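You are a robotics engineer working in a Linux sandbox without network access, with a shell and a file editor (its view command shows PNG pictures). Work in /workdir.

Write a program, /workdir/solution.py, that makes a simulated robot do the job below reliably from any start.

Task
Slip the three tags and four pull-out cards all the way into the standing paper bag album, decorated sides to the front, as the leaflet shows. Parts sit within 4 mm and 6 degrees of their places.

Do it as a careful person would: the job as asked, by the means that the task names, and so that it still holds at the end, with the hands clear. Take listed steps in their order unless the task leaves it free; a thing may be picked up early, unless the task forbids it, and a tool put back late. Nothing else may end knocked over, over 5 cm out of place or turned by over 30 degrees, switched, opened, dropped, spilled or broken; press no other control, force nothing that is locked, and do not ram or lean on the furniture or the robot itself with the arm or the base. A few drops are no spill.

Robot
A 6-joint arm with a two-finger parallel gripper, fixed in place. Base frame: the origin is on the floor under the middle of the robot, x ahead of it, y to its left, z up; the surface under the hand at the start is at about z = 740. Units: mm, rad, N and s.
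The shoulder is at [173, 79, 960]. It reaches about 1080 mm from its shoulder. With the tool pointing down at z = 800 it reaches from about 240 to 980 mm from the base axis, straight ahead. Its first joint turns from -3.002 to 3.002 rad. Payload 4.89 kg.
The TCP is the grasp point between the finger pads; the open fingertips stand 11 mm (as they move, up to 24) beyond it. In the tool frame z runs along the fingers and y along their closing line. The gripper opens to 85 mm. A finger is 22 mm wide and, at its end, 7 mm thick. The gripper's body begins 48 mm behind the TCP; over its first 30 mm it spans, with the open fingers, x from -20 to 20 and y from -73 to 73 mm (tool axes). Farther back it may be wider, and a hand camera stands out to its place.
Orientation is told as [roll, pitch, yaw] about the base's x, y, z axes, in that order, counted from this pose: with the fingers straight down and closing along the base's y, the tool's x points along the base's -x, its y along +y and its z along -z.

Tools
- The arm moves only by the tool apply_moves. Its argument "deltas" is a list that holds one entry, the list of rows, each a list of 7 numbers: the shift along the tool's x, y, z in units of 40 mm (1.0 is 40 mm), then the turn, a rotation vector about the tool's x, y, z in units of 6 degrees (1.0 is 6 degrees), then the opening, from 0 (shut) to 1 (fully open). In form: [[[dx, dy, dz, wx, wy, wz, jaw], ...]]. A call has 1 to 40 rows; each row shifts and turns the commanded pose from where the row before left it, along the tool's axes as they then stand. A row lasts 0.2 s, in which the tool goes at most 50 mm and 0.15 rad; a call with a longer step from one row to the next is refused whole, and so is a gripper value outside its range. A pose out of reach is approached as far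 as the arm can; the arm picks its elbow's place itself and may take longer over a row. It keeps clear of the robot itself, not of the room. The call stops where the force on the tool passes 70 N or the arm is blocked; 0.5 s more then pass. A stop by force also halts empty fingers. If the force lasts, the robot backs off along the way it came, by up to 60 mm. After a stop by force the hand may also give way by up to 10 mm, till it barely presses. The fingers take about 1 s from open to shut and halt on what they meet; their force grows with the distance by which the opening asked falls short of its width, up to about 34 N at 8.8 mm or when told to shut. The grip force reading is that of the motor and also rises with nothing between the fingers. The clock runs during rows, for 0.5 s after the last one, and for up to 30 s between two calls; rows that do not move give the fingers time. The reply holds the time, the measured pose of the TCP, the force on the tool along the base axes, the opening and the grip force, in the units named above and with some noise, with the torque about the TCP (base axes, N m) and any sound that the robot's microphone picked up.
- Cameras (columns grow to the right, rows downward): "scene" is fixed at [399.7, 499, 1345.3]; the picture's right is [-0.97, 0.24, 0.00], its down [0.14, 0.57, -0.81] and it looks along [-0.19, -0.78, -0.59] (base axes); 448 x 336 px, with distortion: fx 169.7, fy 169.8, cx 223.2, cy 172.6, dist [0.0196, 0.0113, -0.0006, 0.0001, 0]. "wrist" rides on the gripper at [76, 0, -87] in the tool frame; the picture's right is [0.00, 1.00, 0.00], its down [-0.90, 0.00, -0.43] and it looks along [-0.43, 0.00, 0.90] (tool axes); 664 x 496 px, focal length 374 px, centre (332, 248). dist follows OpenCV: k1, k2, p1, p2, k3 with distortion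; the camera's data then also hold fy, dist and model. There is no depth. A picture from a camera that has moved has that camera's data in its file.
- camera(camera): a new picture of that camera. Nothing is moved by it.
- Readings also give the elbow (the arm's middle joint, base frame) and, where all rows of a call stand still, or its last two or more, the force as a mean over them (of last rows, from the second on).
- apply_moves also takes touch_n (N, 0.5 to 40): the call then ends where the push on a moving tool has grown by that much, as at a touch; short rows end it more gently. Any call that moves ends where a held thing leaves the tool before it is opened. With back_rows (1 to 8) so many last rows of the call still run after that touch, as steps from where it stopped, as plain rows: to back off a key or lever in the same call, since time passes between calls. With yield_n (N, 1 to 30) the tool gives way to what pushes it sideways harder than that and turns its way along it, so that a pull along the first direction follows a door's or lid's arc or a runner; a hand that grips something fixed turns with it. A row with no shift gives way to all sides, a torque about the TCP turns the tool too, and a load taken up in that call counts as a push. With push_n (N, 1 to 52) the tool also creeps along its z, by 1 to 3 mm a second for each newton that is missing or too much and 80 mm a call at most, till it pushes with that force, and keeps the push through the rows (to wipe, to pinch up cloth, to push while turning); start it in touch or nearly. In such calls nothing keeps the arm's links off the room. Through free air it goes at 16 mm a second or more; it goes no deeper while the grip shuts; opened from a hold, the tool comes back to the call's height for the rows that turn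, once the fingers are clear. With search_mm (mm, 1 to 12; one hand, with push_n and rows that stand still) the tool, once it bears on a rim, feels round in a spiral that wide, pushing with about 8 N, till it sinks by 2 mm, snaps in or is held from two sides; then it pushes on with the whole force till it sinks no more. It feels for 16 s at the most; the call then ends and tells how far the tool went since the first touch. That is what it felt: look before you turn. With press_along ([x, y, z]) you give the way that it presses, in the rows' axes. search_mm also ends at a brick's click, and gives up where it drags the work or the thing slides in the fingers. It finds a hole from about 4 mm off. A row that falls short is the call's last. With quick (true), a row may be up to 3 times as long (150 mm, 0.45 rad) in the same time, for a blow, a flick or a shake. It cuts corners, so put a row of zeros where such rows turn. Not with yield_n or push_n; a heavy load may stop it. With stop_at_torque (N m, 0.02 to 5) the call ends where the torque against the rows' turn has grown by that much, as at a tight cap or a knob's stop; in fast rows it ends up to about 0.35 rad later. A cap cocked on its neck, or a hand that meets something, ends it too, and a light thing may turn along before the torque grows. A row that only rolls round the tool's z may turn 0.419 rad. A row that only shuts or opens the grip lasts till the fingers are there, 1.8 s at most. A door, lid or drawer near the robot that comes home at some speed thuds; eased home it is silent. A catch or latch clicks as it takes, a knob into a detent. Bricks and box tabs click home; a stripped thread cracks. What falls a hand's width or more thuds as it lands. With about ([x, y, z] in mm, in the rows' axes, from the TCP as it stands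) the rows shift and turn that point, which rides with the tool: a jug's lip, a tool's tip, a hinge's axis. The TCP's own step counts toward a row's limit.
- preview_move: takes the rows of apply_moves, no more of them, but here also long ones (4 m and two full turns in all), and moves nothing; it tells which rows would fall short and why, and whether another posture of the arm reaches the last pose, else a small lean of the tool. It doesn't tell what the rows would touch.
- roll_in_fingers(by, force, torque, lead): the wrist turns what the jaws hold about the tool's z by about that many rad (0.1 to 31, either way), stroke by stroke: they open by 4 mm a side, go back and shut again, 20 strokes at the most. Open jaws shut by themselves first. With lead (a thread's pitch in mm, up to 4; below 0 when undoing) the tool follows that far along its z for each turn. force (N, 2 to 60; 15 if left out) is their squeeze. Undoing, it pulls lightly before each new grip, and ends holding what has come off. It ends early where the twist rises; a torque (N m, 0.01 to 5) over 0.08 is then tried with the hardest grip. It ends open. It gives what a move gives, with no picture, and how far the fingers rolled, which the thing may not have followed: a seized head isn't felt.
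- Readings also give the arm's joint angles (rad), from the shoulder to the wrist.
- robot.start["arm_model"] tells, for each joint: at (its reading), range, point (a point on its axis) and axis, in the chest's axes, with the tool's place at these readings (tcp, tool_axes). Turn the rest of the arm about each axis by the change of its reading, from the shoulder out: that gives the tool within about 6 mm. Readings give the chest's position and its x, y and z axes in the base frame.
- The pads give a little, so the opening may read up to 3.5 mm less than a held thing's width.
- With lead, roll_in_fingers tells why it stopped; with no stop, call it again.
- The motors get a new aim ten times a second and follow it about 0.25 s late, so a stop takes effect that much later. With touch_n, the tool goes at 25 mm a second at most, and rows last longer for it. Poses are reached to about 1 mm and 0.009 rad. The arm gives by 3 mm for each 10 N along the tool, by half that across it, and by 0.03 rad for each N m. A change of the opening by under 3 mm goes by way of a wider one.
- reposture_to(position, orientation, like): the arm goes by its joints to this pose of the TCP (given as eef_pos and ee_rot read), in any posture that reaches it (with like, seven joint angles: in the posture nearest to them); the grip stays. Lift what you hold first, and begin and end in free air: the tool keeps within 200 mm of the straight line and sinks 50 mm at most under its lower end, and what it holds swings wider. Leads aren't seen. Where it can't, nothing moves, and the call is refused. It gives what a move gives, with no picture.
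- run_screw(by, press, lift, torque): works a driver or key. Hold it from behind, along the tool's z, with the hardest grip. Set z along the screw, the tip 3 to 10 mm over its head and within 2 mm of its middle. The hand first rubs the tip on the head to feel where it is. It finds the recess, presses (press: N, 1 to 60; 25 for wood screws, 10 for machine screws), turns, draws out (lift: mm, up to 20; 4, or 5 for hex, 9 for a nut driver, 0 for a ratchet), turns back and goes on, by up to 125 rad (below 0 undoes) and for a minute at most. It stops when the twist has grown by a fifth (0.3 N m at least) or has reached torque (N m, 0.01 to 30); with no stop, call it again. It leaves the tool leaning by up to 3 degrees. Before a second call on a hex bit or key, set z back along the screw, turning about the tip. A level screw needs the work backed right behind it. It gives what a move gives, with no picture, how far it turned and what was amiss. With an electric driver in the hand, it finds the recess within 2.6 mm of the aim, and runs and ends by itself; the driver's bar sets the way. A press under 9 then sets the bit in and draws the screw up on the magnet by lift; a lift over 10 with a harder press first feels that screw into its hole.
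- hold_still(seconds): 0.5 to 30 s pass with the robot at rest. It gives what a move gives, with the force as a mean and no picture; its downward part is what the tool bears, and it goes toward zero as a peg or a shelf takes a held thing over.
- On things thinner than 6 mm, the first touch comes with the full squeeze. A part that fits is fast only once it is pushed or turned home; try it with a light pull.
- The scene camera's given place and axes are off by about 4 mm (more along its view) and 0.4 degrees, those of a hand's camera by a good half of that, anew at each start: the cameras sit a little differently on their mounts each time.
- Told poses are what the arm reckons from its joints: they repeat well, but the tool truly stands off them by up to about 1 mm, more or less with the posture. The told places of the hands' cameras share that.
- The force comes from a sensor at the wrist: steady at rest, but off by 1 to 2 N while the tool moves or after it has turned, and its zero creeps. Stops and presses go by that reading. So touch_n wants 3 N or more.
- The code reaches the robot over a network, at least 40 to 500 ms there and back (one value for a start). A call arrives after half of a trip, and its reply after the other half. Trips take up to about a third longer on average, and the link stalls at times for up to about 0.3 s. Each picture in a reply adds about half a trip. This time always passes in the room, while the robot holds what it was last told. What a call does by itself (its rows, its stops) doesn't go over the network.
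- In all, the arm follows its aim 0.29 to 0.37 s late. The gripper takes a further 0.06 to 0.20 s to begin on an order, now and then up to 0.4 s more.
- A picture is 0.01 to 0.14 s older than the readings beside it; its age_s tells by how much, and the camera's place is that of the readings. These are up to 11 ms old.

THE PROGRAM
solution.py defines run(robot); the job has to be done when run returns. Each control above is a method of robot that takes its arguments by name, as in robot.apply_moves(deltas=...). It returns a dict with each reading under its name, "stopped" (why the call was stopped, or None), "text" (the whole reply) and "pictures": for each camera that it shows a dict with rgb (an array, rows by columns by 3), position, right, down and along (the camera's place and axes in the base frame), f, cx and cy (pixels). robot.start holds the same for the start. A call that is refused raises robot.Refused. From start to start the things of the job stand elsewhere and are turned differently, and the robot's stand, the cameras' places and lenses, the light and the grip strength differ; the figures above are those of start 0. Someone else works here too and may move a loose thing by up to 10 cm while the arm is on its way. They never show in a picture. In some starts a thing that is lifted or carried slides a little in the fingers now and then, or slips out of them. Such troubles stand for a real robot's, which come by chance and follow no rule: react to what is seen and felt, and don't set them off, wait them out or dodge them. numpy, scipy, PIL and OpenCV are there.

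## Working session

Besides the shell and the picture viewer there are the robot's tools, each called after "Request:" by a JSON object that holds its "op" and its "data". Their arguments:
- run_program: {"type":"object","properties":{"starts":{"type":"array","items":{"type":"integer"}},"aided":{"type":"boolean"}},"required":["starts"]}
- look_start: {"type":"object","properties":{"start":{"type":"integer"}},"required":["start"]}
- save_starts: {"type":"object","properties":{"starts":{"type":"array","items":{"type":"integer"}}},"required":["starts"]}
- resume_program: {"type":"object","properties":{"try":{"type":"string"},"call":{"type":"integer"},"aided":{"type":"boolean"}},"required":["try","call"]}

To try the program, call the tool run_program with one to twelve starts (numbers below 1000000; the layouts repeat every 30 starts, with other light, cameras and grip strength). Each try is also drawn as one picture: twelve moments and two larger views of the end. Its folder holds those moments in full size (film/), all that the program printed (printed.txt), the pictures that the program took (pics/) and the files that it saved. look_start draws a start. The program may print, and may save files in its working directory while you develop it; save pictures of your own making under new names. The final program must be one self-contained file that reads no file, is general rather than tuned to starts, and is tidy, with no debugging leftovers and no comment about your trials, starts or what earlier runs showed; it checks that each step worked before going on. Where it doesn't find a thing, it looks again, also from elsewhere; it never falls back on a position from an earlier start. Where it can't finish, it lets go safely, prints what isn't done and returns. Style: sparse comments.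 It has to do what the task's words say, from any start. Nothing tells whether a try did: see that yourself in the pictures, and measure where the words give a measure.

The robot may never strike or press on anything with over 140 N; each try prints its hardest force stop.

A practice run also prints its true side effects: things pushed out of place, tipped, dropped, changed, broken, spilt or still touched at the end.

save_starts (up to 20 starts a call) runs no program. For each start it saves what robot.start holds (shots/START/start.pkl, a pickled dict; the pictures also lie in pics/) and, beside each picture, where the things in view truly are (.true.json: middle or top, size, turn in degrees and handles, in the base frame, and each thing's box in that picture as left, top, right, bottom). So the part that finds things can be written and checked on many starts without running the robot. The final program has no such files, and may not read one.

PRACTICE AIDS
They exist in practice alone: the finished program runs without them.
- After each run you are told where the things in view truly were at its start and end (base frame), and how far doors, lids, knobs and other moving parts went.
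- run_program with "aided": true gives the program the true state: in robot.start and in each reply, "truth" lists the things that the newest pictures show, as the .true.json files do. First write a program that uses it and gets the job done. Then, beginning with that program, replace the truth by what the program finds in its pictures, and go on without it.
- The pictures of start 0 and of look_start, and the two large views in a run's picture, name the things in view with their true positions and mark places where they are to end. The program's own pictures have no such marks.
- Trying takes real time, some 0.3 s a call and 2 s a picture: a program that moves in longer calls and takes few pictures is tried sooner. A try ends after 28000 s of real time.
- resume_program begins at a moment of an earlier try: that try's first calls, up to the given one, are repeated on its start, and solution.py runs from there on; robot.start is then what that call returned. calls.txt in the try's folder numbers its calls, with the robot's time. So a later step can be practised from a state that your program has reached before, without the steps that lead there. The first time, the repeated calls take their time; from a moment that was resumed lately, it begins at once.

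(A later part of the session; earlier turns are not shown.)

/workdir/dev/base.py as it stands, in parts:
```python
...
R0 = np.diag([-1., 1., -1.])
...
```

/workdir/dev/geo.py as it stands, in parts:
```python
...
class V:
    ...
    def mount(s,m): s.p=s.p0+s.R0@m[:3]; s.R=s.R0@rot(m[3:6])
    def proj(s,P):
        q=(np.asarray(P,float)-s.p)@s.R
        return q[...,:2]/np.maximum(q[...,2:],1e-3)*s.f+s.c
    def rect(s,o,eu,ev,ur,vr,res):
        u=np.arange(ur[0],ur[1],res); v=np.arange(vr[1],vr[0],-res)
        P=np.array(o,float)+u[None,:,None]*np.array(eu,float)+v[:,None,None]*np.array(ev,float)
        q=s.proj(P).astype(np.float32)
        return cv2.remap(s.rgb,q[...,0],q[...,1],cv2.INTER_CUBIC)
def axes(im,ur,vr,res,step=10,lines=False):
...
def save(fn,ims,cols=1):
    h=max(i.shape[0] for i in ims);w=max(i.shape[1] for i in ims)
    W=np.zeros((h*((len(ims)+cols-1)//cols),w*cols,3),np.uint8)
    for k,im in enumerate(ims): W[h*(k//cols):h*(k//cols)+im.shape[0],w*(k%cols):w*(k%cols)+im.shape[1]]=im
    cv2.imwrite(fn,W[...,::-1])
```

View /tmp/m.png

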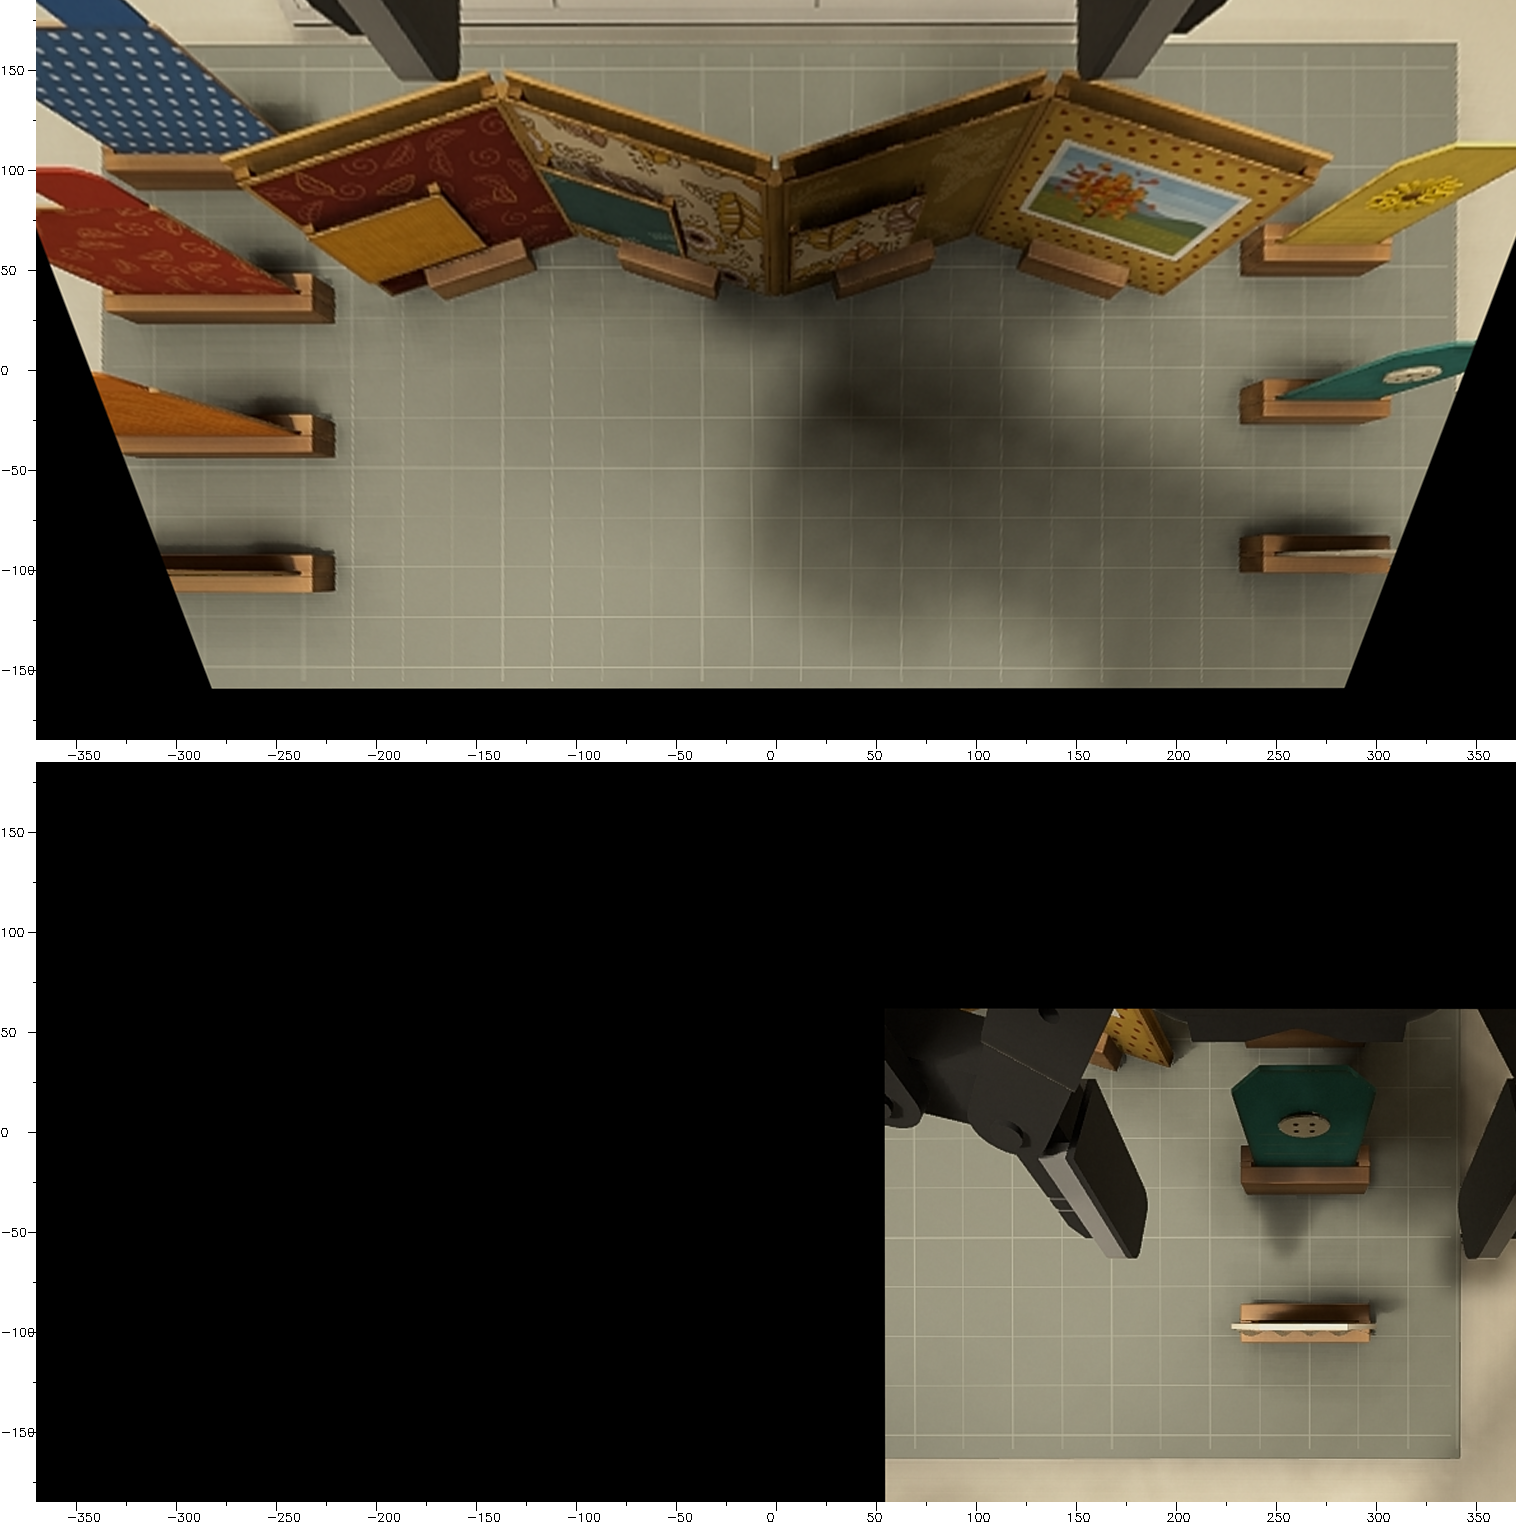

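```bash
cd /workdir; cat > dev/gridcal.py <<'EOF'
import sys; sys.path.insert(0,'/workdir/dev')
from geo import *
O=np.array([630,-70,758.])
fs=sorted(glob.glob('runs/005_start29/*.pkl'))[:14]+sorted(glob.glob('runs/006_start29/*.pkl'))[1:]
vs=[V(f) for f in fs]
gx=np.arange(-6,7)*25.4; gy=(np.arange(-13,13)+.5)*25.4
def detect(v,gx,gy,win):
    g=np.log(cv2.GaussianBlur(v.rgb.astype(np.float32),(0,0),0.7)+5)
    out=[]
    d=np.arange(-win-3,win+3.01,0.2); t=np.linspace(-8,8,17)
    for ax,(A,B) in enumerate([(gx,gy),(gy,gx)]):
        for i,a in enumerate(A):
            for b in (B[1:]+B[:-1])/2:
                P=np.zeros((len(t),len(d),3))+O; P[...,ax]+=a+d[None]; P[...,1-ax]+=b+t[:,None]
                q=v.proj(P).astype(np.float32)
                if q.min()<2 or q[...,0].max()>661 or q[...,1].max()>493: continue
                e=q[-1,0]-q[0,0]; e/=np.linalg.norm(e); w=q[8,-1]-q[8,0]; sc=abs(e[0]*w[1]-e[1]*w[0])/(d[-1]-d[0])
                if sc<0.7: continue
                im=cv2.remap(g,q[...,0],q[...,1],cv2.INTER_LINEAR)
                if np.abs(im[...,0]-im[...,1]).max()>0.18 or im.mean()<4: continue
                pr=np.mean(im,axis=(0,2)); r=-gaussian_filter(pr,3,order=2)*9
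                k=15+np.argmax(r[15:-15])
                if r[k]<0.008 or r[k]<r[k-1] or r[k]<r[k+1] or np.ptp(pr[k-15:k+15])>0.3 or abs(pr[k-12]-pr[k+12])>0.06: continue
                dd=d[k]+0.2*0.5*(r[k-1]-r[k+1])/(r[k-1]-2*r[k]+r[k+1])
                Q=O.copy();Q[ax]+=a+dd;Q[1-ax]+=b
                out.append([*v.proj(Q),ax,i,sc])
    return np.array(out).reshape(-1,5)
def res(v,o,gx,gy,z=758):
    ray=np.c_[(o[:,:2]-v.c)/v.f,np.ones(len(o))]@v.R.T
    P=v.p+ray*((z-v.p[2])/ray[:,2:])-O
    i=o[:,3].astype(int)
    return np.where(o[:,2]==0,P[:,0]-gx[np.minimum(i,len(gx)-1)],P[:,1]-gy[i])*o[:,4]
x=np.array([0,0,-7,0,0,0, 0,0,25.4,25.4,758.])
def grid(x): return np.arange(-6,7)*x[8]+x[6],(np.arange(-13,13)+.5)*x[9]+x[7]
for win in (7,4,3):
    for v in vs: v.mount(x)
    obs=[detect(v,*grid(x),win) for v in vs]
    def F(x):
        r=[]
        for v,o in zip(vs,obs): v.mount(x); r.append(res(v,o,*grid(x),x[10]))
        return np.concatenate(r)
    x=least_squares(F,x,loss='soft_l1',x_scale='jac').x
    print(np.round(x,4),np.median(np.abs(F(x))),len(F(x)))
gx,gy=grid(x); gx=gx-x[6]; gy=gy-x[7]
ms=[x[:6].copy() for v in vs]
f=374.5
for it in range(6):
    for k,(v,o) in enumerate(zip(vs,obs)):
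        def G(m): v.mount(m); return np.r_[res(v,o,gx,gy),(m-x[:6])*[.02,.02,.02,10,10,10]]
        ms[k]=least_squares(G,ms[k],loss='cauchy',f_scale=0.2,x_scale='jac').x; v.mount(ms[k])
    o=np.concatenate(obs); r=np.concatenate([res(v,o_,gx,gy) for v,o_ in zip(vs,obs)]); print(np.median(np.abs(r)))
    for ax,g in enumerate((gx,gy)):
        for i in range(len(g)):
            m=(o[:,2]==ax)&(o[:,3]==i)
            if m.sum()>3: g[i]+=np.median(r[m]/o[m,4])
np.set_printoptions(suppress=True,linewidth=200)
print(np.round(gx,2),np.round(gy,2)); print(np.round(np.diff(gx),2),np.round(np.diff(gy),2))
for v,o,m in zip(vs,obs,ms):
    print(v.fn[-16:],len(o),np.round(v.R0@(m-x[:6])[:3],2),np.round(v.R0@(m-x[:6])[3:]*1e3,1),round(np.median(np.abs(res(v,o,gx,gy))),3))
pickle.dump({v.fn:m for v,m in zip(vs,ms)},open('dev/mounts.pkl','wb'))
pickle.dump((obs,gx,gy),open('dev/gridobs.pkl','wb'))
EOF
time python3 dev/gridcal.py
```

```text
[-1.836900e+00  1.385100e+00 -7.070400e+00  3.700000e-03  3.700000e-03
  7.000000e-04  4.420000e-02 -4.554000e-01  2.538080e+01  2.539750e+01
  7.586223e+02] 0.2288024848628158 5158
[-1.841500e+00  1.363800e+00 -7.088400e+00  3.600000e-03  3.700000e-03
  7.000000e-04  4.960000e-02 -4.563000e-01  2.538280e+01  2.539840e+01
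  7.586314e+02] 0.2271722226548784 5419
[-1.838900e+00  1.362600e+00 -7.081400e+00  3.600000e-03  3.700000e-03
  7.000000e-04  5.070000e-02 -4.563000e-01  2.538290e+01  2.539830e+01
  7.586235e+02] 0.22757019367162204 5474
0.12879009673140068
0.049122595226474414
0.03612804197373895
0.026259001933386268
0.019974818347144842
0.01677658500930567
[-152.55 -126.94 -101.55  -76.11  -50.9   -25.24    0.17   25.57   50.79   76.4   101.45  126.86  152.08] [-317.6  -292.02 -267.06 -241.55 -215.92 -190.32 -165.32 -139.77 -114.17  -88.55  -63.57  -38.01  -12.39   12.54   37.81   63.61   88.71  114.32  139.55  165.3   190.48  216.1   241.28  266.97
  292.21  317.83]
[25.61 25.4  25.44 25.21 25.66 25.41 25.41 25.22 25.61 25.04 25.41 25.22] [25.58 24.96 25.51 25.63 25.6  25.   25.55 25.61 25.61 24.98 25.57 25.61 24.94 25.27 25.8  25.09 25.61 25.23 25.74 25.18 25.62 25.19 25.68 25.25 25.62]
t29/s00_over.pkl 306 [-0.47  0.3  -0.66] [ 0.7 -0.7 -0.2] 0.086
rt29/s01_top.pkl 158 [-0.37  0.35 -0.32] [ 0.8 -0.8 -0. ] 0.006
rt29/s02_top.pkl 194 [-0.34  0.33 -0.37] [ 0.7 -0.8 -0. ] 0.008
rt29/s03_top.pkl 203 [-0.26  0.29 -0.68] [ 1.2 -0.7  0.2] 0.007
rt29/s04_top.pkl 175 [-0.2   0.2  -0.65] [ 1.1 -0.7  0.1] 0.01
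t29/s05_side.pkl 285 [-0.12 -0.07 -0.74] [ 1.2 -1.2 -0.3] 0.045
rt29/s06_yaw.pkl 239 [-0.27  0.21 -0.55] [ 0.9 -1.  -0.2] 0.012
9/s07_yawlow.pkl 134 [-0.32  0.31 -0.85] [ 1.  -0.9  0.1] 0.009
rt29/s08_yaw.pkl 214 [-0.43 -0.   -0.64] [ 1.5 -0.6  0.1] 0.009
9/s09_yawlow.pkl 108 [-0.19  0.11 -0.68] [ 0.9 -0.5 -0.2] 0.009
rt29/s10_yaw.pkl 197 [-0.28  0.21 -0.77] [ 1.1 -0.9 -0. ] 0.011
9/s11_yawlow.pkl 112 [-0.35  0.21 -0.53] [ 0.7 -0.7 -0.1] 0.009
rt29/s12_yaw.pkl 149 [-0.17  0.27 -0.5 ] [ 0.9 -0.9 -0.3] 0.01
9/s13_yawlow.pkl 88 [-0.37  0.05 -0.7 ] [ 0.8 -0.8 -0.1] 0.011
t29/s01_side.pkl 243 [-0.29  0.31 -0.57] [ 0.8 -0.4 -0.1] 0.03
rt29/s02_yaw.pkl 214 [-0.15  0.46 -0.64] [ 0.4 -0.5 -0.2] 0.016
9/s03_yawlow.pkl 114 [-0.13  0.47 -0.65] [ 0.2 -0.2 -0.1] 0.012
rt29/s04_yaw.pkl 237 [-0.12  0.33 -0.59] [ 0.7 -0.1 -0.1] 0.012
9/s05_yawlow.pkl 121 [-0.25  0.25 -0.68] [ 0.5 -0.2 -0.1] 0.011
rt29/s06_yaw.pkl 203 [-0.19  0.1  -0.63] [ 0.4 -0.2 -0.1] 0.012
9/s07_yawlow.pkl 119 [-0.03  0.32 -0.62] [ 0.7 -0.3 -0.3] 0.009
rt29/s08_yaw.pkl 164 [-0.05  0.02 -0.32] [ 1.2  0.  -0. ] 0.009
9/s09_yawlow.pkl 102 [-0.06  0.15 -0.46] [ 1.  -0.2 -0.1] 0.009
29/s10_front.pkl 17 [-0.11  0.45 -0.63] [ 0.3 -1.3 -0.6] 0.011
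29/s11_front.pkl 18 [-0.32  0.08 -0.48] [-0.1 -0.6 -0.6] 0.009
29/s12_front.pkl 21 [ 0.23 -0.04 -0.24] [1.4 2.6 0.6] 0.056
29/s13_front.pkl 20 [-0.47  0.2  -0.89] [ 0.5 -2.4 -0.3] 0.032
rt29/s14_tag.pkl 51 [ 0.16  0.45 -0.92] [ 0.8 -0.1 -0.3] 0.027
rt29/s15_tag.pkl 92 [-0.28  0.05 -1.07] [ 1.6 -1.7 -0.8] 0.034
rt29/s16_tag.pkl 119 [-0.29  0.42 -0.48] [-0.1 -0.4  0.2] 0.08
rt29/s17_tag.pkl 91 [-0.05 -0.03 -0.66] [ 0.3 -0.3 -0.3] 0.04
9/s18_tagtop.pkl 103 [-0.36  0.08 -0.82] [ 1.5 -1.  -0.2] 0.033
9/s19_tagtop.pkl 133 [-0.1   0.04 -0.77] [ 1.5 -0.7 -0.3] 0.039
9/s20_tagtop.pkl 111 [-0.18  0.32 -0.75] [ 1.5 -1.   0.1] 0.044
/s21_cardtop.pkl 78 [-0.29  0.39 -0.53] [ 1.  -0.8 -0.3] 0.065
/s22_cardtop.pkl 110 [-0.95  0.41 -0.78] [-0.5 -2.9  0.6] 0.067
/s23_cardtop.pkl 112 [-0.22  0.22 -0.79] [ 0.8 -0.7  0.1] 0.091
/s24_cardtop.pkl 88 [-0.21  0.1  -0.45] [ 1.8 -0.7  0.1] 0.064
t29/s25_card.pkl 82 [-0.14  0.55 -0.51] [-1.2  0.8 -1. ] 0.058
t29/s26_card.pkl 73 [ 0.17  0.6  -0.73] [-0.4  0.3 -0.7] 0.032
t29/s27_card.pkl 43 [-0.18  0.06 -0.23] [ 1.  -0.  -0.2] 0.02
t29/s28_card.pkl 33 [ 0.1   0.77 -1.19] [-1.7 -0.  -0.5] 0.023
real	0m15.726s
user	0m15.354s
sys	0m0.629s
```

```bash
cd /workdir; cat >> dev/geo.py <<'EOF'
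def CV(run,n):
    ms=pickle.load(open('/workdir/dev/mounts.pkl','rb'))
    fn=glob.glob(f'runs/{run:03d}_*/s{n:02d}_*.pkl')[0]; v=V(fn); v.mount(ms[fn]); return v
def pageframe(i,L=103.0,A=18,cx=683,cy=-70):
    a=np.radians(A*(1 if i%2==0 else -1))
    u=np.array([np.sin(a),-np.cos(a),0]); n=np.array([np.cos(a),np.sin(a),0])
    return np.array([cx,cy-(i-1.5)*L*np.cos(a),758.]),u,n
Z=np.array([0,0,1.])
EOF
cat > /tmp/a.py <<'EOF'
import sys; sys.path.insert(0,'/workdir/dev')
from geo import *
ims=[]
for i in range(4):
    v=CV(5,1+i); o,u,n=pageframe(i); print((v.p-o)@np.c_[u,n,Z])
    ur,vr=(-60,60),(-12,12)
    ims.append(axes(v.rect(o+Z*112,u,n,ur,vr,0.07),ur,vr,0.07,5,True))
save('/tmp/m.png',ims)
ims=[]
for i,k in [(0,10),(1,11)]:
    v=CV(6,k); o,u,n=pageframe(i); print((v.p-o)@np.c_[u,n,Z])
    ur,vr=(-60,60),(-10,128)
    ims.append(axes(v.rect(o-n*3,u,Z,ur,vr,0.14),ur,vr,0.14,10,True))
save('/tmp/m2.png',ims,2)
EOF
python3 /tmp/a.py
```

```text
[  0.29722681   1.73496787 247.66386449]
[  1.0522312    0.78524847 247.90599712]
[  2.67225198   1.40898932 248.19331159]
[  3.09045984   1.2781488  247.93518454]
[  26.71108002 -162.63887068  141.54715873]
[  22.85736668 -153.16241857  141.69022535]
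```

View /tmp/m.png

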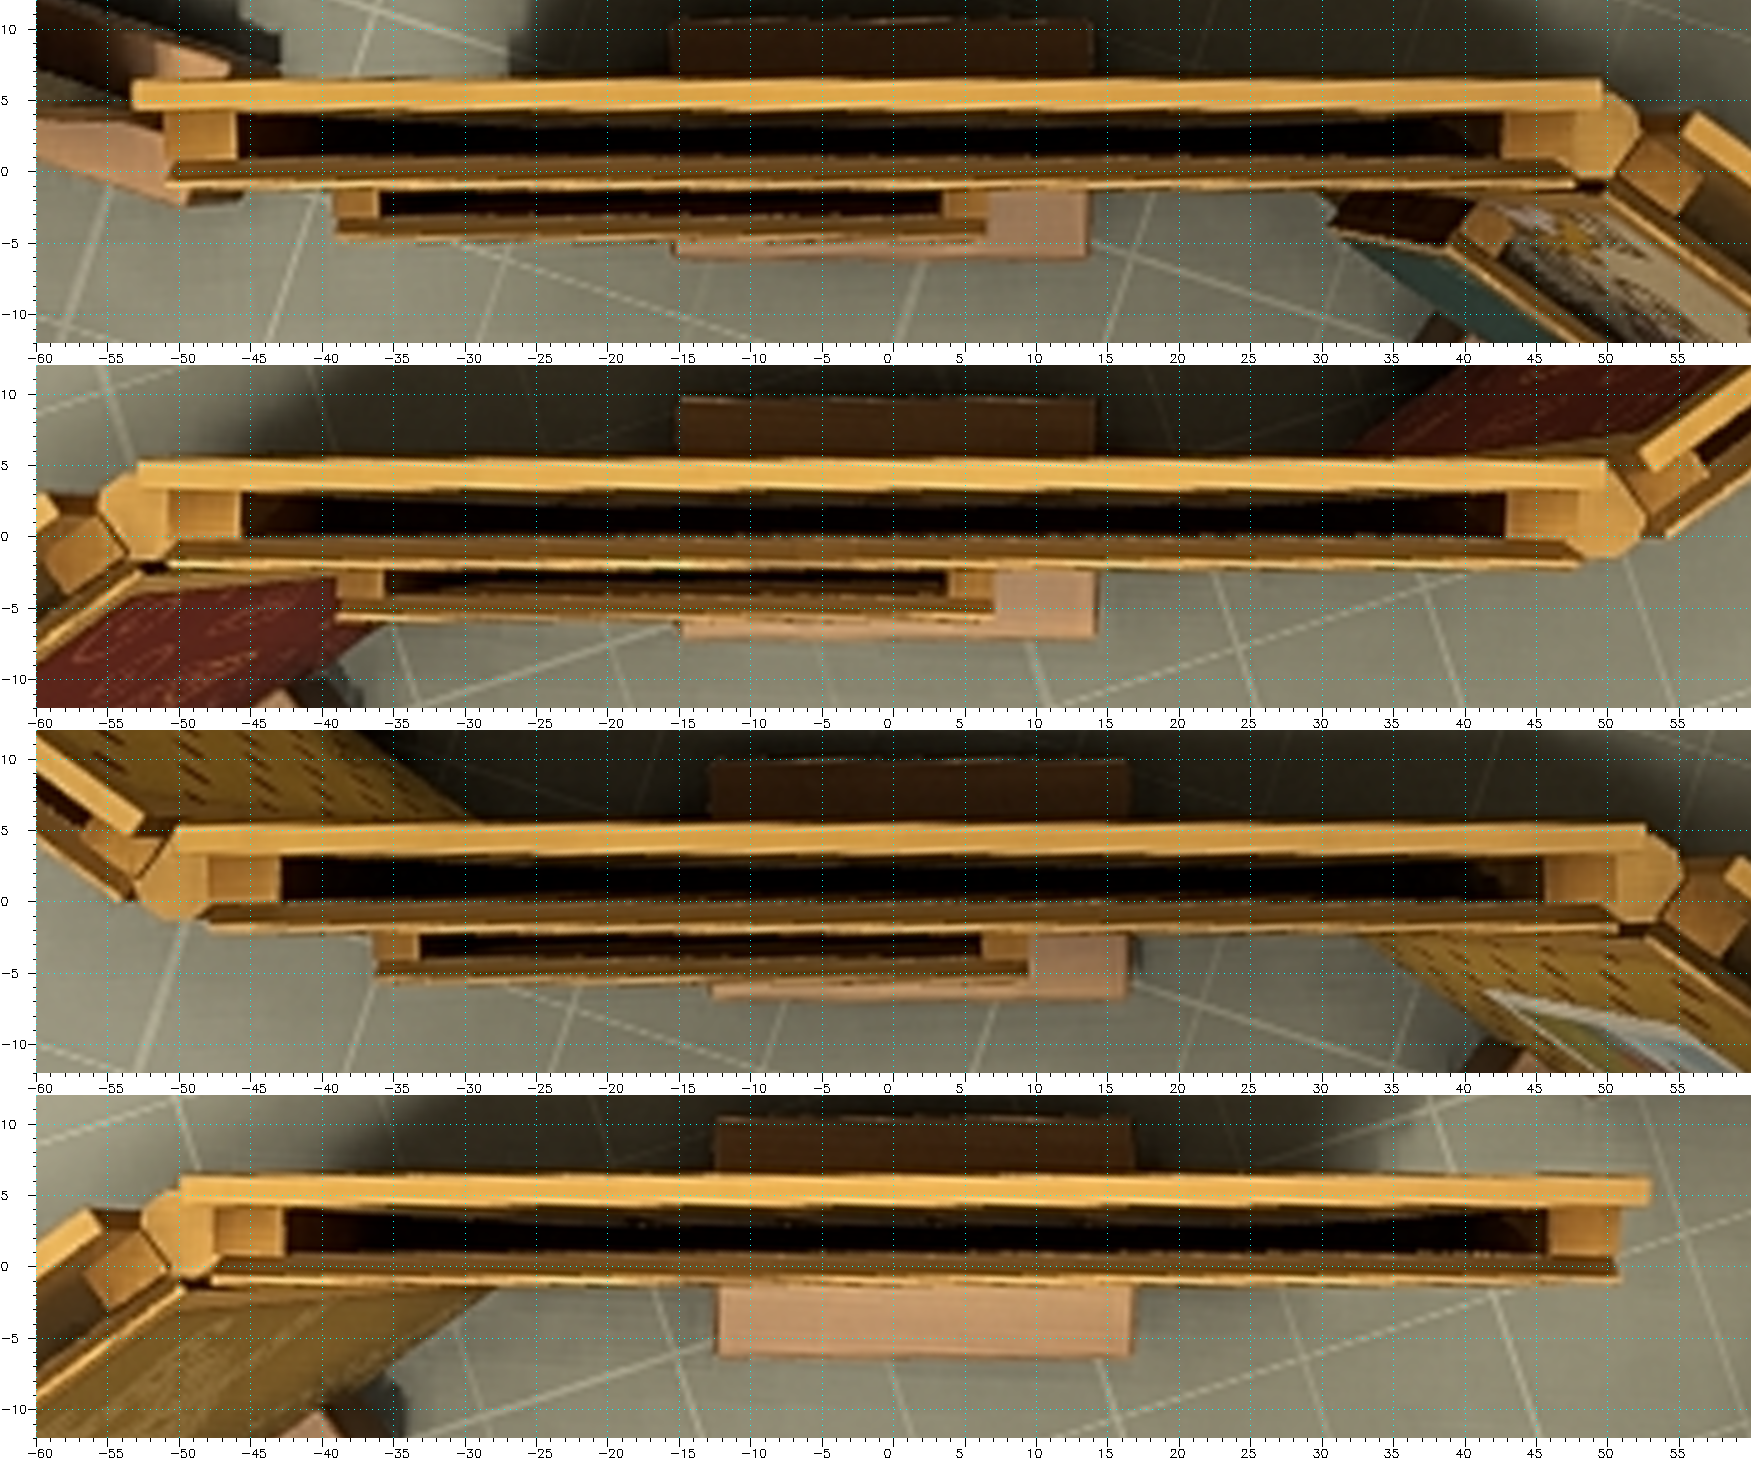

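View /tmp/m2.png

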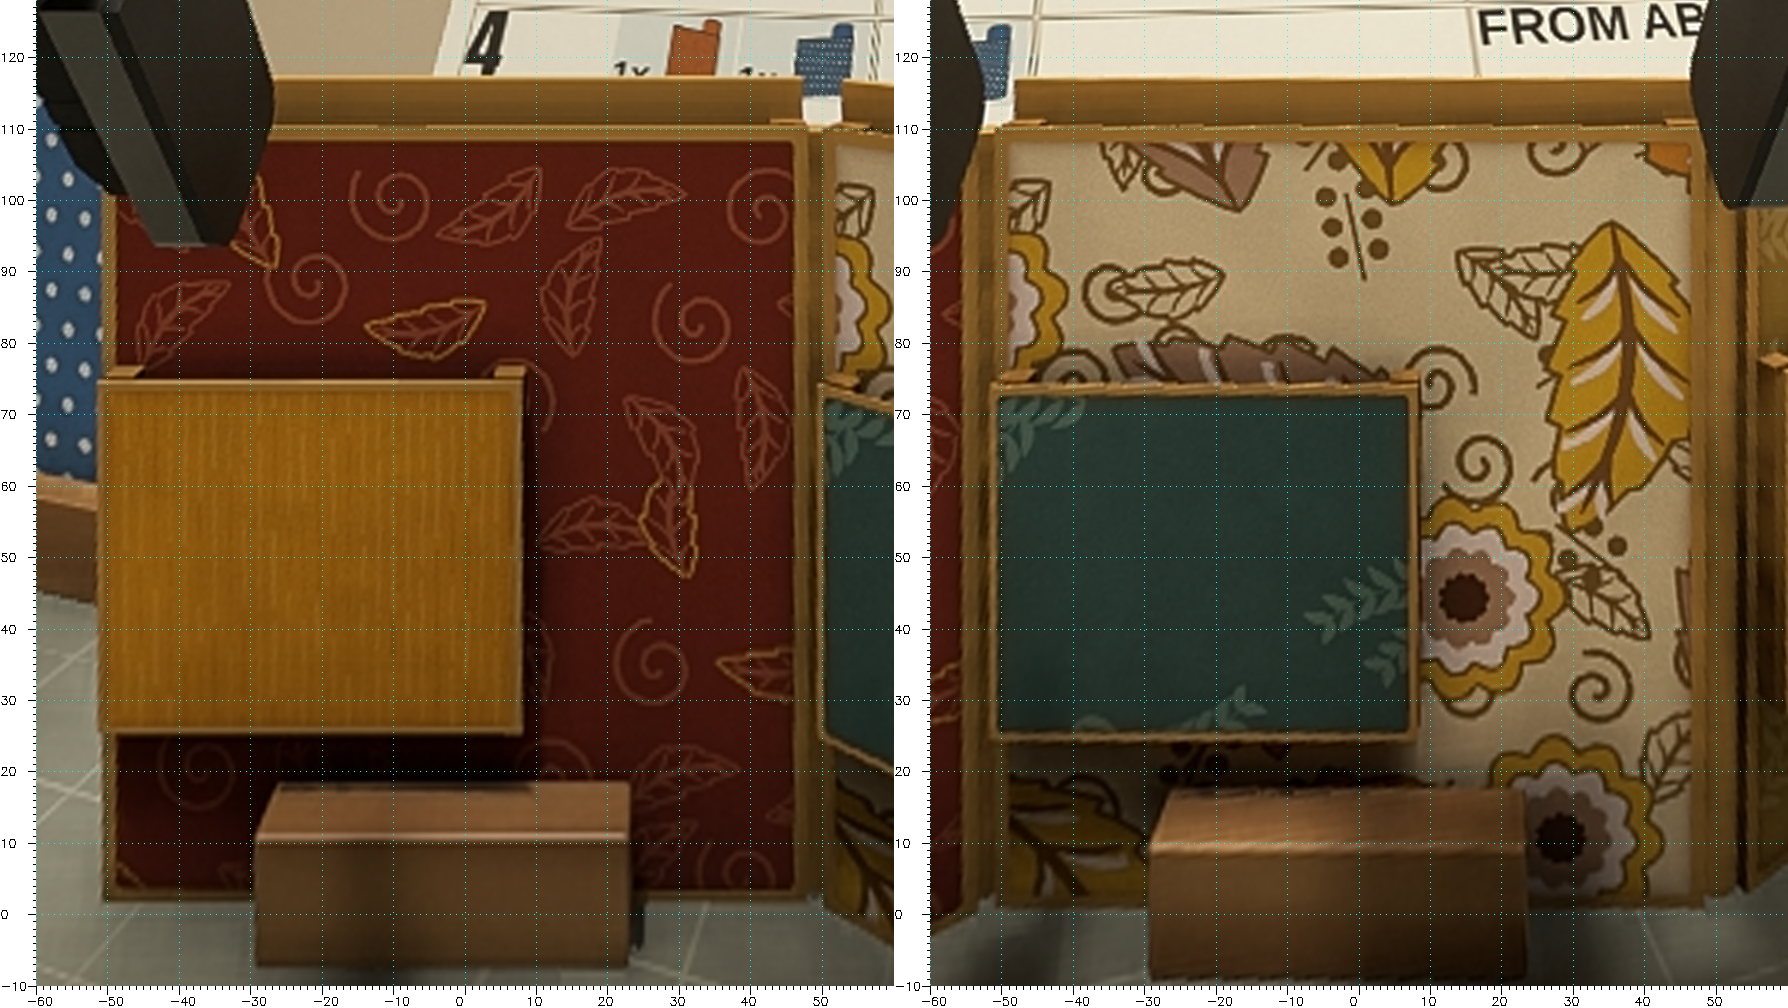

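```bash
cd /workdir; sed -i 's/L=103.0,A=18,cx=683/L=104.0,A=18,cx=685/' dev/geo.py
cat > /tmp/a.py <<'EOF'
import sys; sys.path.insert(0,'/workdir/dev')
from geo import *
np.set_printoptions(suppress=True,linewidth=200,precision=2)
def edges(v,o,a,b,ar,br,th=6):
    s=np.arange(ar[0],ar[1],0.02); t=np.linspace(br[0],br[1],60)
    P=o+s[None,:,None]*a+t[:,None,None]*b; q=v.proj(P)
    g=v.rgb.astype(float).mean(2); pr=map_coordinates(g,[q[...,1],q[...,0]],order=3).mean(0)
    d=gaussian_filter(pr,8,order=1)*50; e=np.abs(d)
    return ' '.join(f'{s[k]:.2f}({d[k]:+.0f})' for k in range(1,len(s)-1) if e[k]>e[k-1] and e[k]>=e[k+1] and e[k]>th)
for i in range(4):
    o,u,n=pageframe(i)
    for v in (CV(5,1+i),CV(5,13-2*i),CV(6,3+2*i)):
        print('page',i,(v.p-o)@np.c_[u,n,Z])
        print('  n@116',edges(v,o+Z*116,n,u,(0,5),(-30,0),40))
        print('  n@110',edges(v,o+Z*110,n,u,(-5,0),(-30,0),40))
        if i<3: print('  n@76',edges(v,o+Z*76,n,u,(-11,-4),(-30,-10),30))
    v=CV(5,1+i)
    print('  u@116',edges(v,o+Z*116,u,n,(-55,55),(2.2,3.2),20))
    print('  u@110',edges(v,o+Z*110,u,n,(-55,55),(-1,1),30))
    print('  u@76',edges(v,o+Z*76,u,n,(-55,15),(-6.8,-5.5),30))
    print('  block',edges(v,o+Z*16,u,n,(-35,35),(8,12),20), '|',edges(v,o+Z*16,n,u,(-18,-12),(15,22),20),edges(v,o+Z*16,n,u,(12,18),(15,22),20))
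ims=[]
for k,x,y in [(25,525,205),(17,534,-335),(14,684,-335),(15,609,-335)]:
    v=CV(6,k); ur,vr=(-55,55),(0,135)
    ims.append(axes(v.rect([x-0.8,y,758],[0,-1,0],Z,ur,vr,0.17),ur,vr,0.17,10,True))
save('/tmp/m2.png',ims,2)
U=np.array([0,-1.,0]);N=np.array([1.,0,0])
for k,x,y,h in [(21,729,205,130),(22,661,205,130),(23,593,205,130),(24,525,205,130),(18,534,-335,104),(19,609,-335,104),(20,684,-335,104)]:
    v=CV(6,k);o=np.array([x,y,758.]); print(k,v.p-o)
    if h>120:
        print('  tab n',edges(v,o+Z*h,N,U,(-4,4),(22,32),10)); print('  body n',edges(v,o+Z*103,N,U,(-4,4),(-35,-5),10))
    else: print('  n',edges(v,o+Z*h,N,U,(-4,4),(-10,10),10))
    print('  u',edges(v,o+Z*(103 if h>120 else 92),U,N,(-50,50),(-.5,.5),10))
    print('  stand u',edges(v,o+Z*20,U,N,(-60,60),(-7,-4),20),' n',edges(v,o+Z*20,N,U,(-14,14),(-15,5),20))
EOF
python3 /tmp/a.py
```

```text
page 0 [  1.04  -0.61 247.66]
  n@116 0.76(+57) 1.92(+282) 2.50(-48) 3.94(-242)
  n@110 -3.58(+287) -2.98(-220) -1.26(-120)
  n@76 -8.94(+37) -8.34(-127) -6.62(-114) -4.34(+253)
page 0 [ 76.78   2.38 196.18]
  n@116 1.88(+70) 4.08(+105)
  n@110 -3.46(-139)
  n@76 -9.54(+35) -8.88(-217) -5.82(+35)
page 0 [-78.04  -4.03 200.13]
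  n@116 1.92(+63) 3.88(+87)
  n@110 
  n@76 
  u@116 -51.68(-26) -51.02(+262) 48.86(-91) 49.94(-67)
  u@110 -46.46(+73) -45.90(-272) 43.94(+122) 49.02(+35) 52.98(-47) 53.68(-69)
  u@76 -51.38(+37) -49.08(-78) -45.54(+62) -44.90(-215) 5.02(+107)
  block 24.48(-28) | -14.46(-21) -13.58(+41) 14.74(-34)
page 1 [  2.12  -0.97 247.91]
  n@116 0.38(+65) 1.48(+294) 2.06(-48) 3.52(-282)
  n@110 -4.04(+294) -3.42(-209) -1.70(-131)
  n@76 -9.78(-31) -8.76(-99) -7.12(-100) -5.88(-56) -4.78(+268) -4.18(-97)
page 1 [ 77.28  -3.31 196.25]
  n@116 1.56(+46) 3.48(+260)
  n@110 -4.20(-68)
  n@76 -9.36(+48) -8.82(-73) -4.30(+60)
page 1 [-76.81  -4.63 200.3 ]
  n@116 1.52(+102) 3.56(-55)
  n@110 -4.42(+60) -4.06(+42) -3.44(-77)
  n@76 -9.42(+66) -8.78(-48)
  u@116 -51.44(+28) -50.26(+96) 48.98(+21) 49.54(-118) 50.14(-88) 50.92(+37) 52.50(+90) 53.22(-45)
  u@110 -50.50(-111) -45.88(+73) -45.32(-271) 44.54(+182) 49.68(+49) 54.42(-78)
  u@76 -48.52(+111) -45.02(+62) -44.36(-197) 5.66(+146) 6.32(-35) 9.60(+42)
  block -25.70(+21) 24.36(-36) | -14.22(+53) 13.52(+38) 14.30(-63)
page 2 [  1.6   -0.35 248.19]
  n@116 0.64(+55) 1.54(+261) 2.12(-44) 3.58(-265)
  n@110 -3.98(+275) -3.36(-207) -1.70(-101)
  n@76 -8.72(-117) -7.04(-100) -4.86(+249) -4.22(-139)
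page 2 [ 77.4    1.62 195.9 ]
  n@116 1.50(+61) 3.66(+85)
  n@110 -3.86(-175)
  n@76 -9.28(-185)
page 2 [-77.21  -4.28 200.67]
  n@116 1.58(+130)
  n@110 -4.02(+79) -3.44(-64) -1.80(-40)
  n@76 -9.38(+46) -8.74(-48)
  u@116 -53.42(+28) -52.66(-84) -50.86(-64) -50.00(+173) 50.12(-112) 50.98(-74)
  u@110 -54.54(-33) -53.98(+40) -49.84(-96) -44.64(-199) 45.12(+112) 50.24(+72) 54.72(-75)
  u@76 -47.90(-67) -44.38(+67) -43.74(-206) 6.00(+150) 10.16(+33)
  block  | -14.12(+43) 13.48(+22) 14.28(-37)
page 3 [  2.35  -1.06 247.94]
  n@116 0.50(+51) 1.88(+295) 2.46(-49) 3.90(-283)
  n@110 -4.00(-40) -3.52(+109) -3.00(-195) -1.34(-142)
page 3 [ 77.53  -3.52 195.94]
  n@116 1.88(+65) 3.86(+231)
  n@110 -4.00(-114) -3.52(+56) -3.06(-45) -1.46(-61)
page 3 [-76.71  -4.7  200.32]
  n@116 1.90(+150) 3.88(-62)
  n@110 -3.56(+78) -3.04(-106) -1.44(-67)
  u@116 -50.32(+35) -49.06(+49) 50.76(-64) 51.92(+28) 52.44(-25)
  u@110 -54.28(+69) -53.30(+51) -49.12(-123) -48.56(+34) -44.78(+36) -44.08(-194) 45.72(+125)
  u@76 -38.46(+37) -22.60(+33) -21.94(-46) -16.94(+123)
  block -24.36(+33) 25.88(-24) | -13.60(+40) 14.60(-41)
21 [  0.77  -1.54 271.45]
  tab n -1.42(+18) -0.72(-41) -0.18(+11) 0.22(+11) 0.78(-110) 1.26(+78) 1.72(-33)
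  body n -1.48(-17) -0.72(+50) 0.26(+42) 0.90(-279) 1.56(+33)
  u -43.84(+31) -43.24(-179) -42.64(+92) -41.76(+13) 8.44(-11) 9.76(-11) 10.22(+36) 10.90(-203) 12.10(+41) 13.54(+20) 15.54(+10) 46.44(-23) 47.18(+89) 47.80(-23)
  stand u -49.88(+38) 49.82(-45) 54.18(+48) 55.02(-46)  n -8.58(+41) -2.56(-20) -1.66(+49) 0.04(+50) 0.94(-241) 1.86(+30) 9.00(-40)
22 [  0.01  -1.63 271.11]
  tab n -3.08(+14) -2.56(-19) -2.02(+13) -1.50(-29) -1.00(+10) -0.18(+19) 0.34(-86) 0.82(+42) 1.22(-18)
  body n -1.94(-18) -1.04(+72) -0.16(+69) 0.46(-310) 1.10(+33)
  u -43.90(+23) -43.30(-135) -42.64(+47) -42.00(+20) 10.94(-174) 11.92(+47) 13.72(+16) 46.30(-24) 46.94(+69) 47.54(-20)
  stand u -50.82(-35) -49.98(+69) 49.82(-43) 50.68(+28) 55.28(-25)  n -9.62(-21) -8.76(+75) -7.92(-22) -1.64(+53) -0.18(+72) 0.68(-254) 8.78(-23)
23 [  0.53  -1.51 271.  ]
  tab n -1.40(-17) -0.88(+86) -0.34(-12) 0.94(-110) 1.56(+20)
  body n -1.30(-49) -0.72(+146) -0.22(-12) 0.10(+29) 0.74(-226) 1.68(+18)
  u -43.18(-131) -42.56(+88) 10.16(+18) 10.92(-167) 12.26(+58) 13.50(+23) 15.30(+11) 46.68(-17)
  stand u -49.78(+41) 49.46(-48) 54.10(+41) 54.94(-33)  n -13.46(+42) -12.52(-29) -9.52(-54) -8.68(+94) -7.86(-21) -2.18(-48) -1.36(+122) -0.62(-24) -0.10(+39) 0.82(-183)
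24 [  0.85  -1.63 271.24]
  tab n -1.52(+11) -0.96(-60) 0.36(+36) 0.84(-101) 1.32(+80) 1.74(-13) 2.08(+12) 2.46(-12)
  body n -1.48(-21) -0.82(+62) 0.28(+45) 0.92(-278) 1.58(+28)
  u -43.84(+32) -43.24(-173) -42.64(+88) -41.76(+13) 10.14(+12) 11.08(-187) 12.48(+41) 13.64(+15) 46.44(-20) 47.10(+91)
  stand u -49.90(+51) 49.98(-51) 54.08(+30)  n -8.50(+59) -1.66(+45) 0.06(+45) 0.96(-222) 9.00(+29)
18 [ -0.23  -1.45 244.56]
  n -3.04(-25) -2.18(-27) -1.58(+240) -0.98(-15) -0.28(+44) 0.30(-411) 1.46(+43) 3.44(+14)
  u -46.40(+32) -45.80(-22) -30.44(+38) -29.70(-38) -23.14(+109) -16.56(-11) -14.20(+17) -0.30(+13) 13.36(+20) 13.94(-142) 14.48(+40) 14.94(-15) 16.36(-11) 17.50(-10) 21.30(-17) 22.36(-11) 22.94(+19) 32.50(-11) 33.04(+53) 33.60(-44) 48.54(+39) 49.60(-64)
  stand u -45.50(+26) -44.40(-25) -30.00(+57) -29.06(-24) 29.98(-84) 30.76(+34) 47.96(+39) 48.72(-32)  n -7.80(+65) -3.22(-30) -2.38(+191) -1.56(-25) -0.20(+45) 0.62(-304) 1.80(-22) 2.46(+36) 9.54(+27) 10.22(-31) 10.98(+26) 11.94(+22)
19 [  0.33  -1.29 244.52]
  n -2.16(-13) -1.54(+132) -1.06(-40) -0.34(-159) 0.18(+61) 1.04(+23) 1.78(-170) 2.52(+13)
  u -46.44(+20) -45.72(-26) -30.36(+41) -29.78(-53) -23.20(-25) -20.04(-41) -18.86(-11) -17.14(-16) -14.82(-17) -14.26(+26) -8.08(+27) -7.14(+15) -6.50(-10) 6.02(-13) 7.48(-15) 8.16(+12) 13.96(-35) 17.82(+32) 21.04(-86) 21.68(+12) 22.86(+68) 32.90(+36) 33.60(-28) 48.54(+25) 49.42(-92) 49.84(+49)
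  stand u -45.28(+31) -44.46(-43) -30.06(+45) 29.80(-63) 30.52(+38) 47.84(+28) 48.92(-24)  n -8.62(-29) -7.76(+47) -2.62(+121) -1.88(-42) -1.40(+24) -0.70(-136) 0.18(+34) 1.54(+22) 2.66(-117) 9.38(+66) 10.12(-70) 10.86(+21) 12.46(+27)
20 [  0.45  -1.4  244.54]
  n -2.10(-43) -1.38(+159) -0.80(-35) -0.36(+74) 0.20(-373) 0.80(+40) 1.26(-84) 1.74(+55) 2.20(-19)
  u -46.40(+12) -42.20(+10) -31.44(+11) -30.46(+48) -29.74(-23) -23.18(+80) -22.56(-27) -21.50(-13) -17.00(-23) -14.14(+22) 7.42(+40) 8.00(-11) 13.36(+23) 13.94(-133) 14.52(+23) 20.88(-18) 22.28(-12) 23.16(+47) 32.50(-11) 33.02(+55) 33.58(-48) 48.52(+38) 49.58(-66)
  stand u -45.52(+34) -44.46(-27) -29.94(+68) 29.96(-92) 30.74(+56) 47.96(+46) 48.72(-38)  n -7.82(+48) -3.62(-46) -2.48(+117) -1.54(-34) -0.76(+77) 0.04(-299) 0.92(+53) 1.76(-73) 2.50(+50) 9.52(+55) 10.26(-70) 11.02(+23) 13.60(+27)
```

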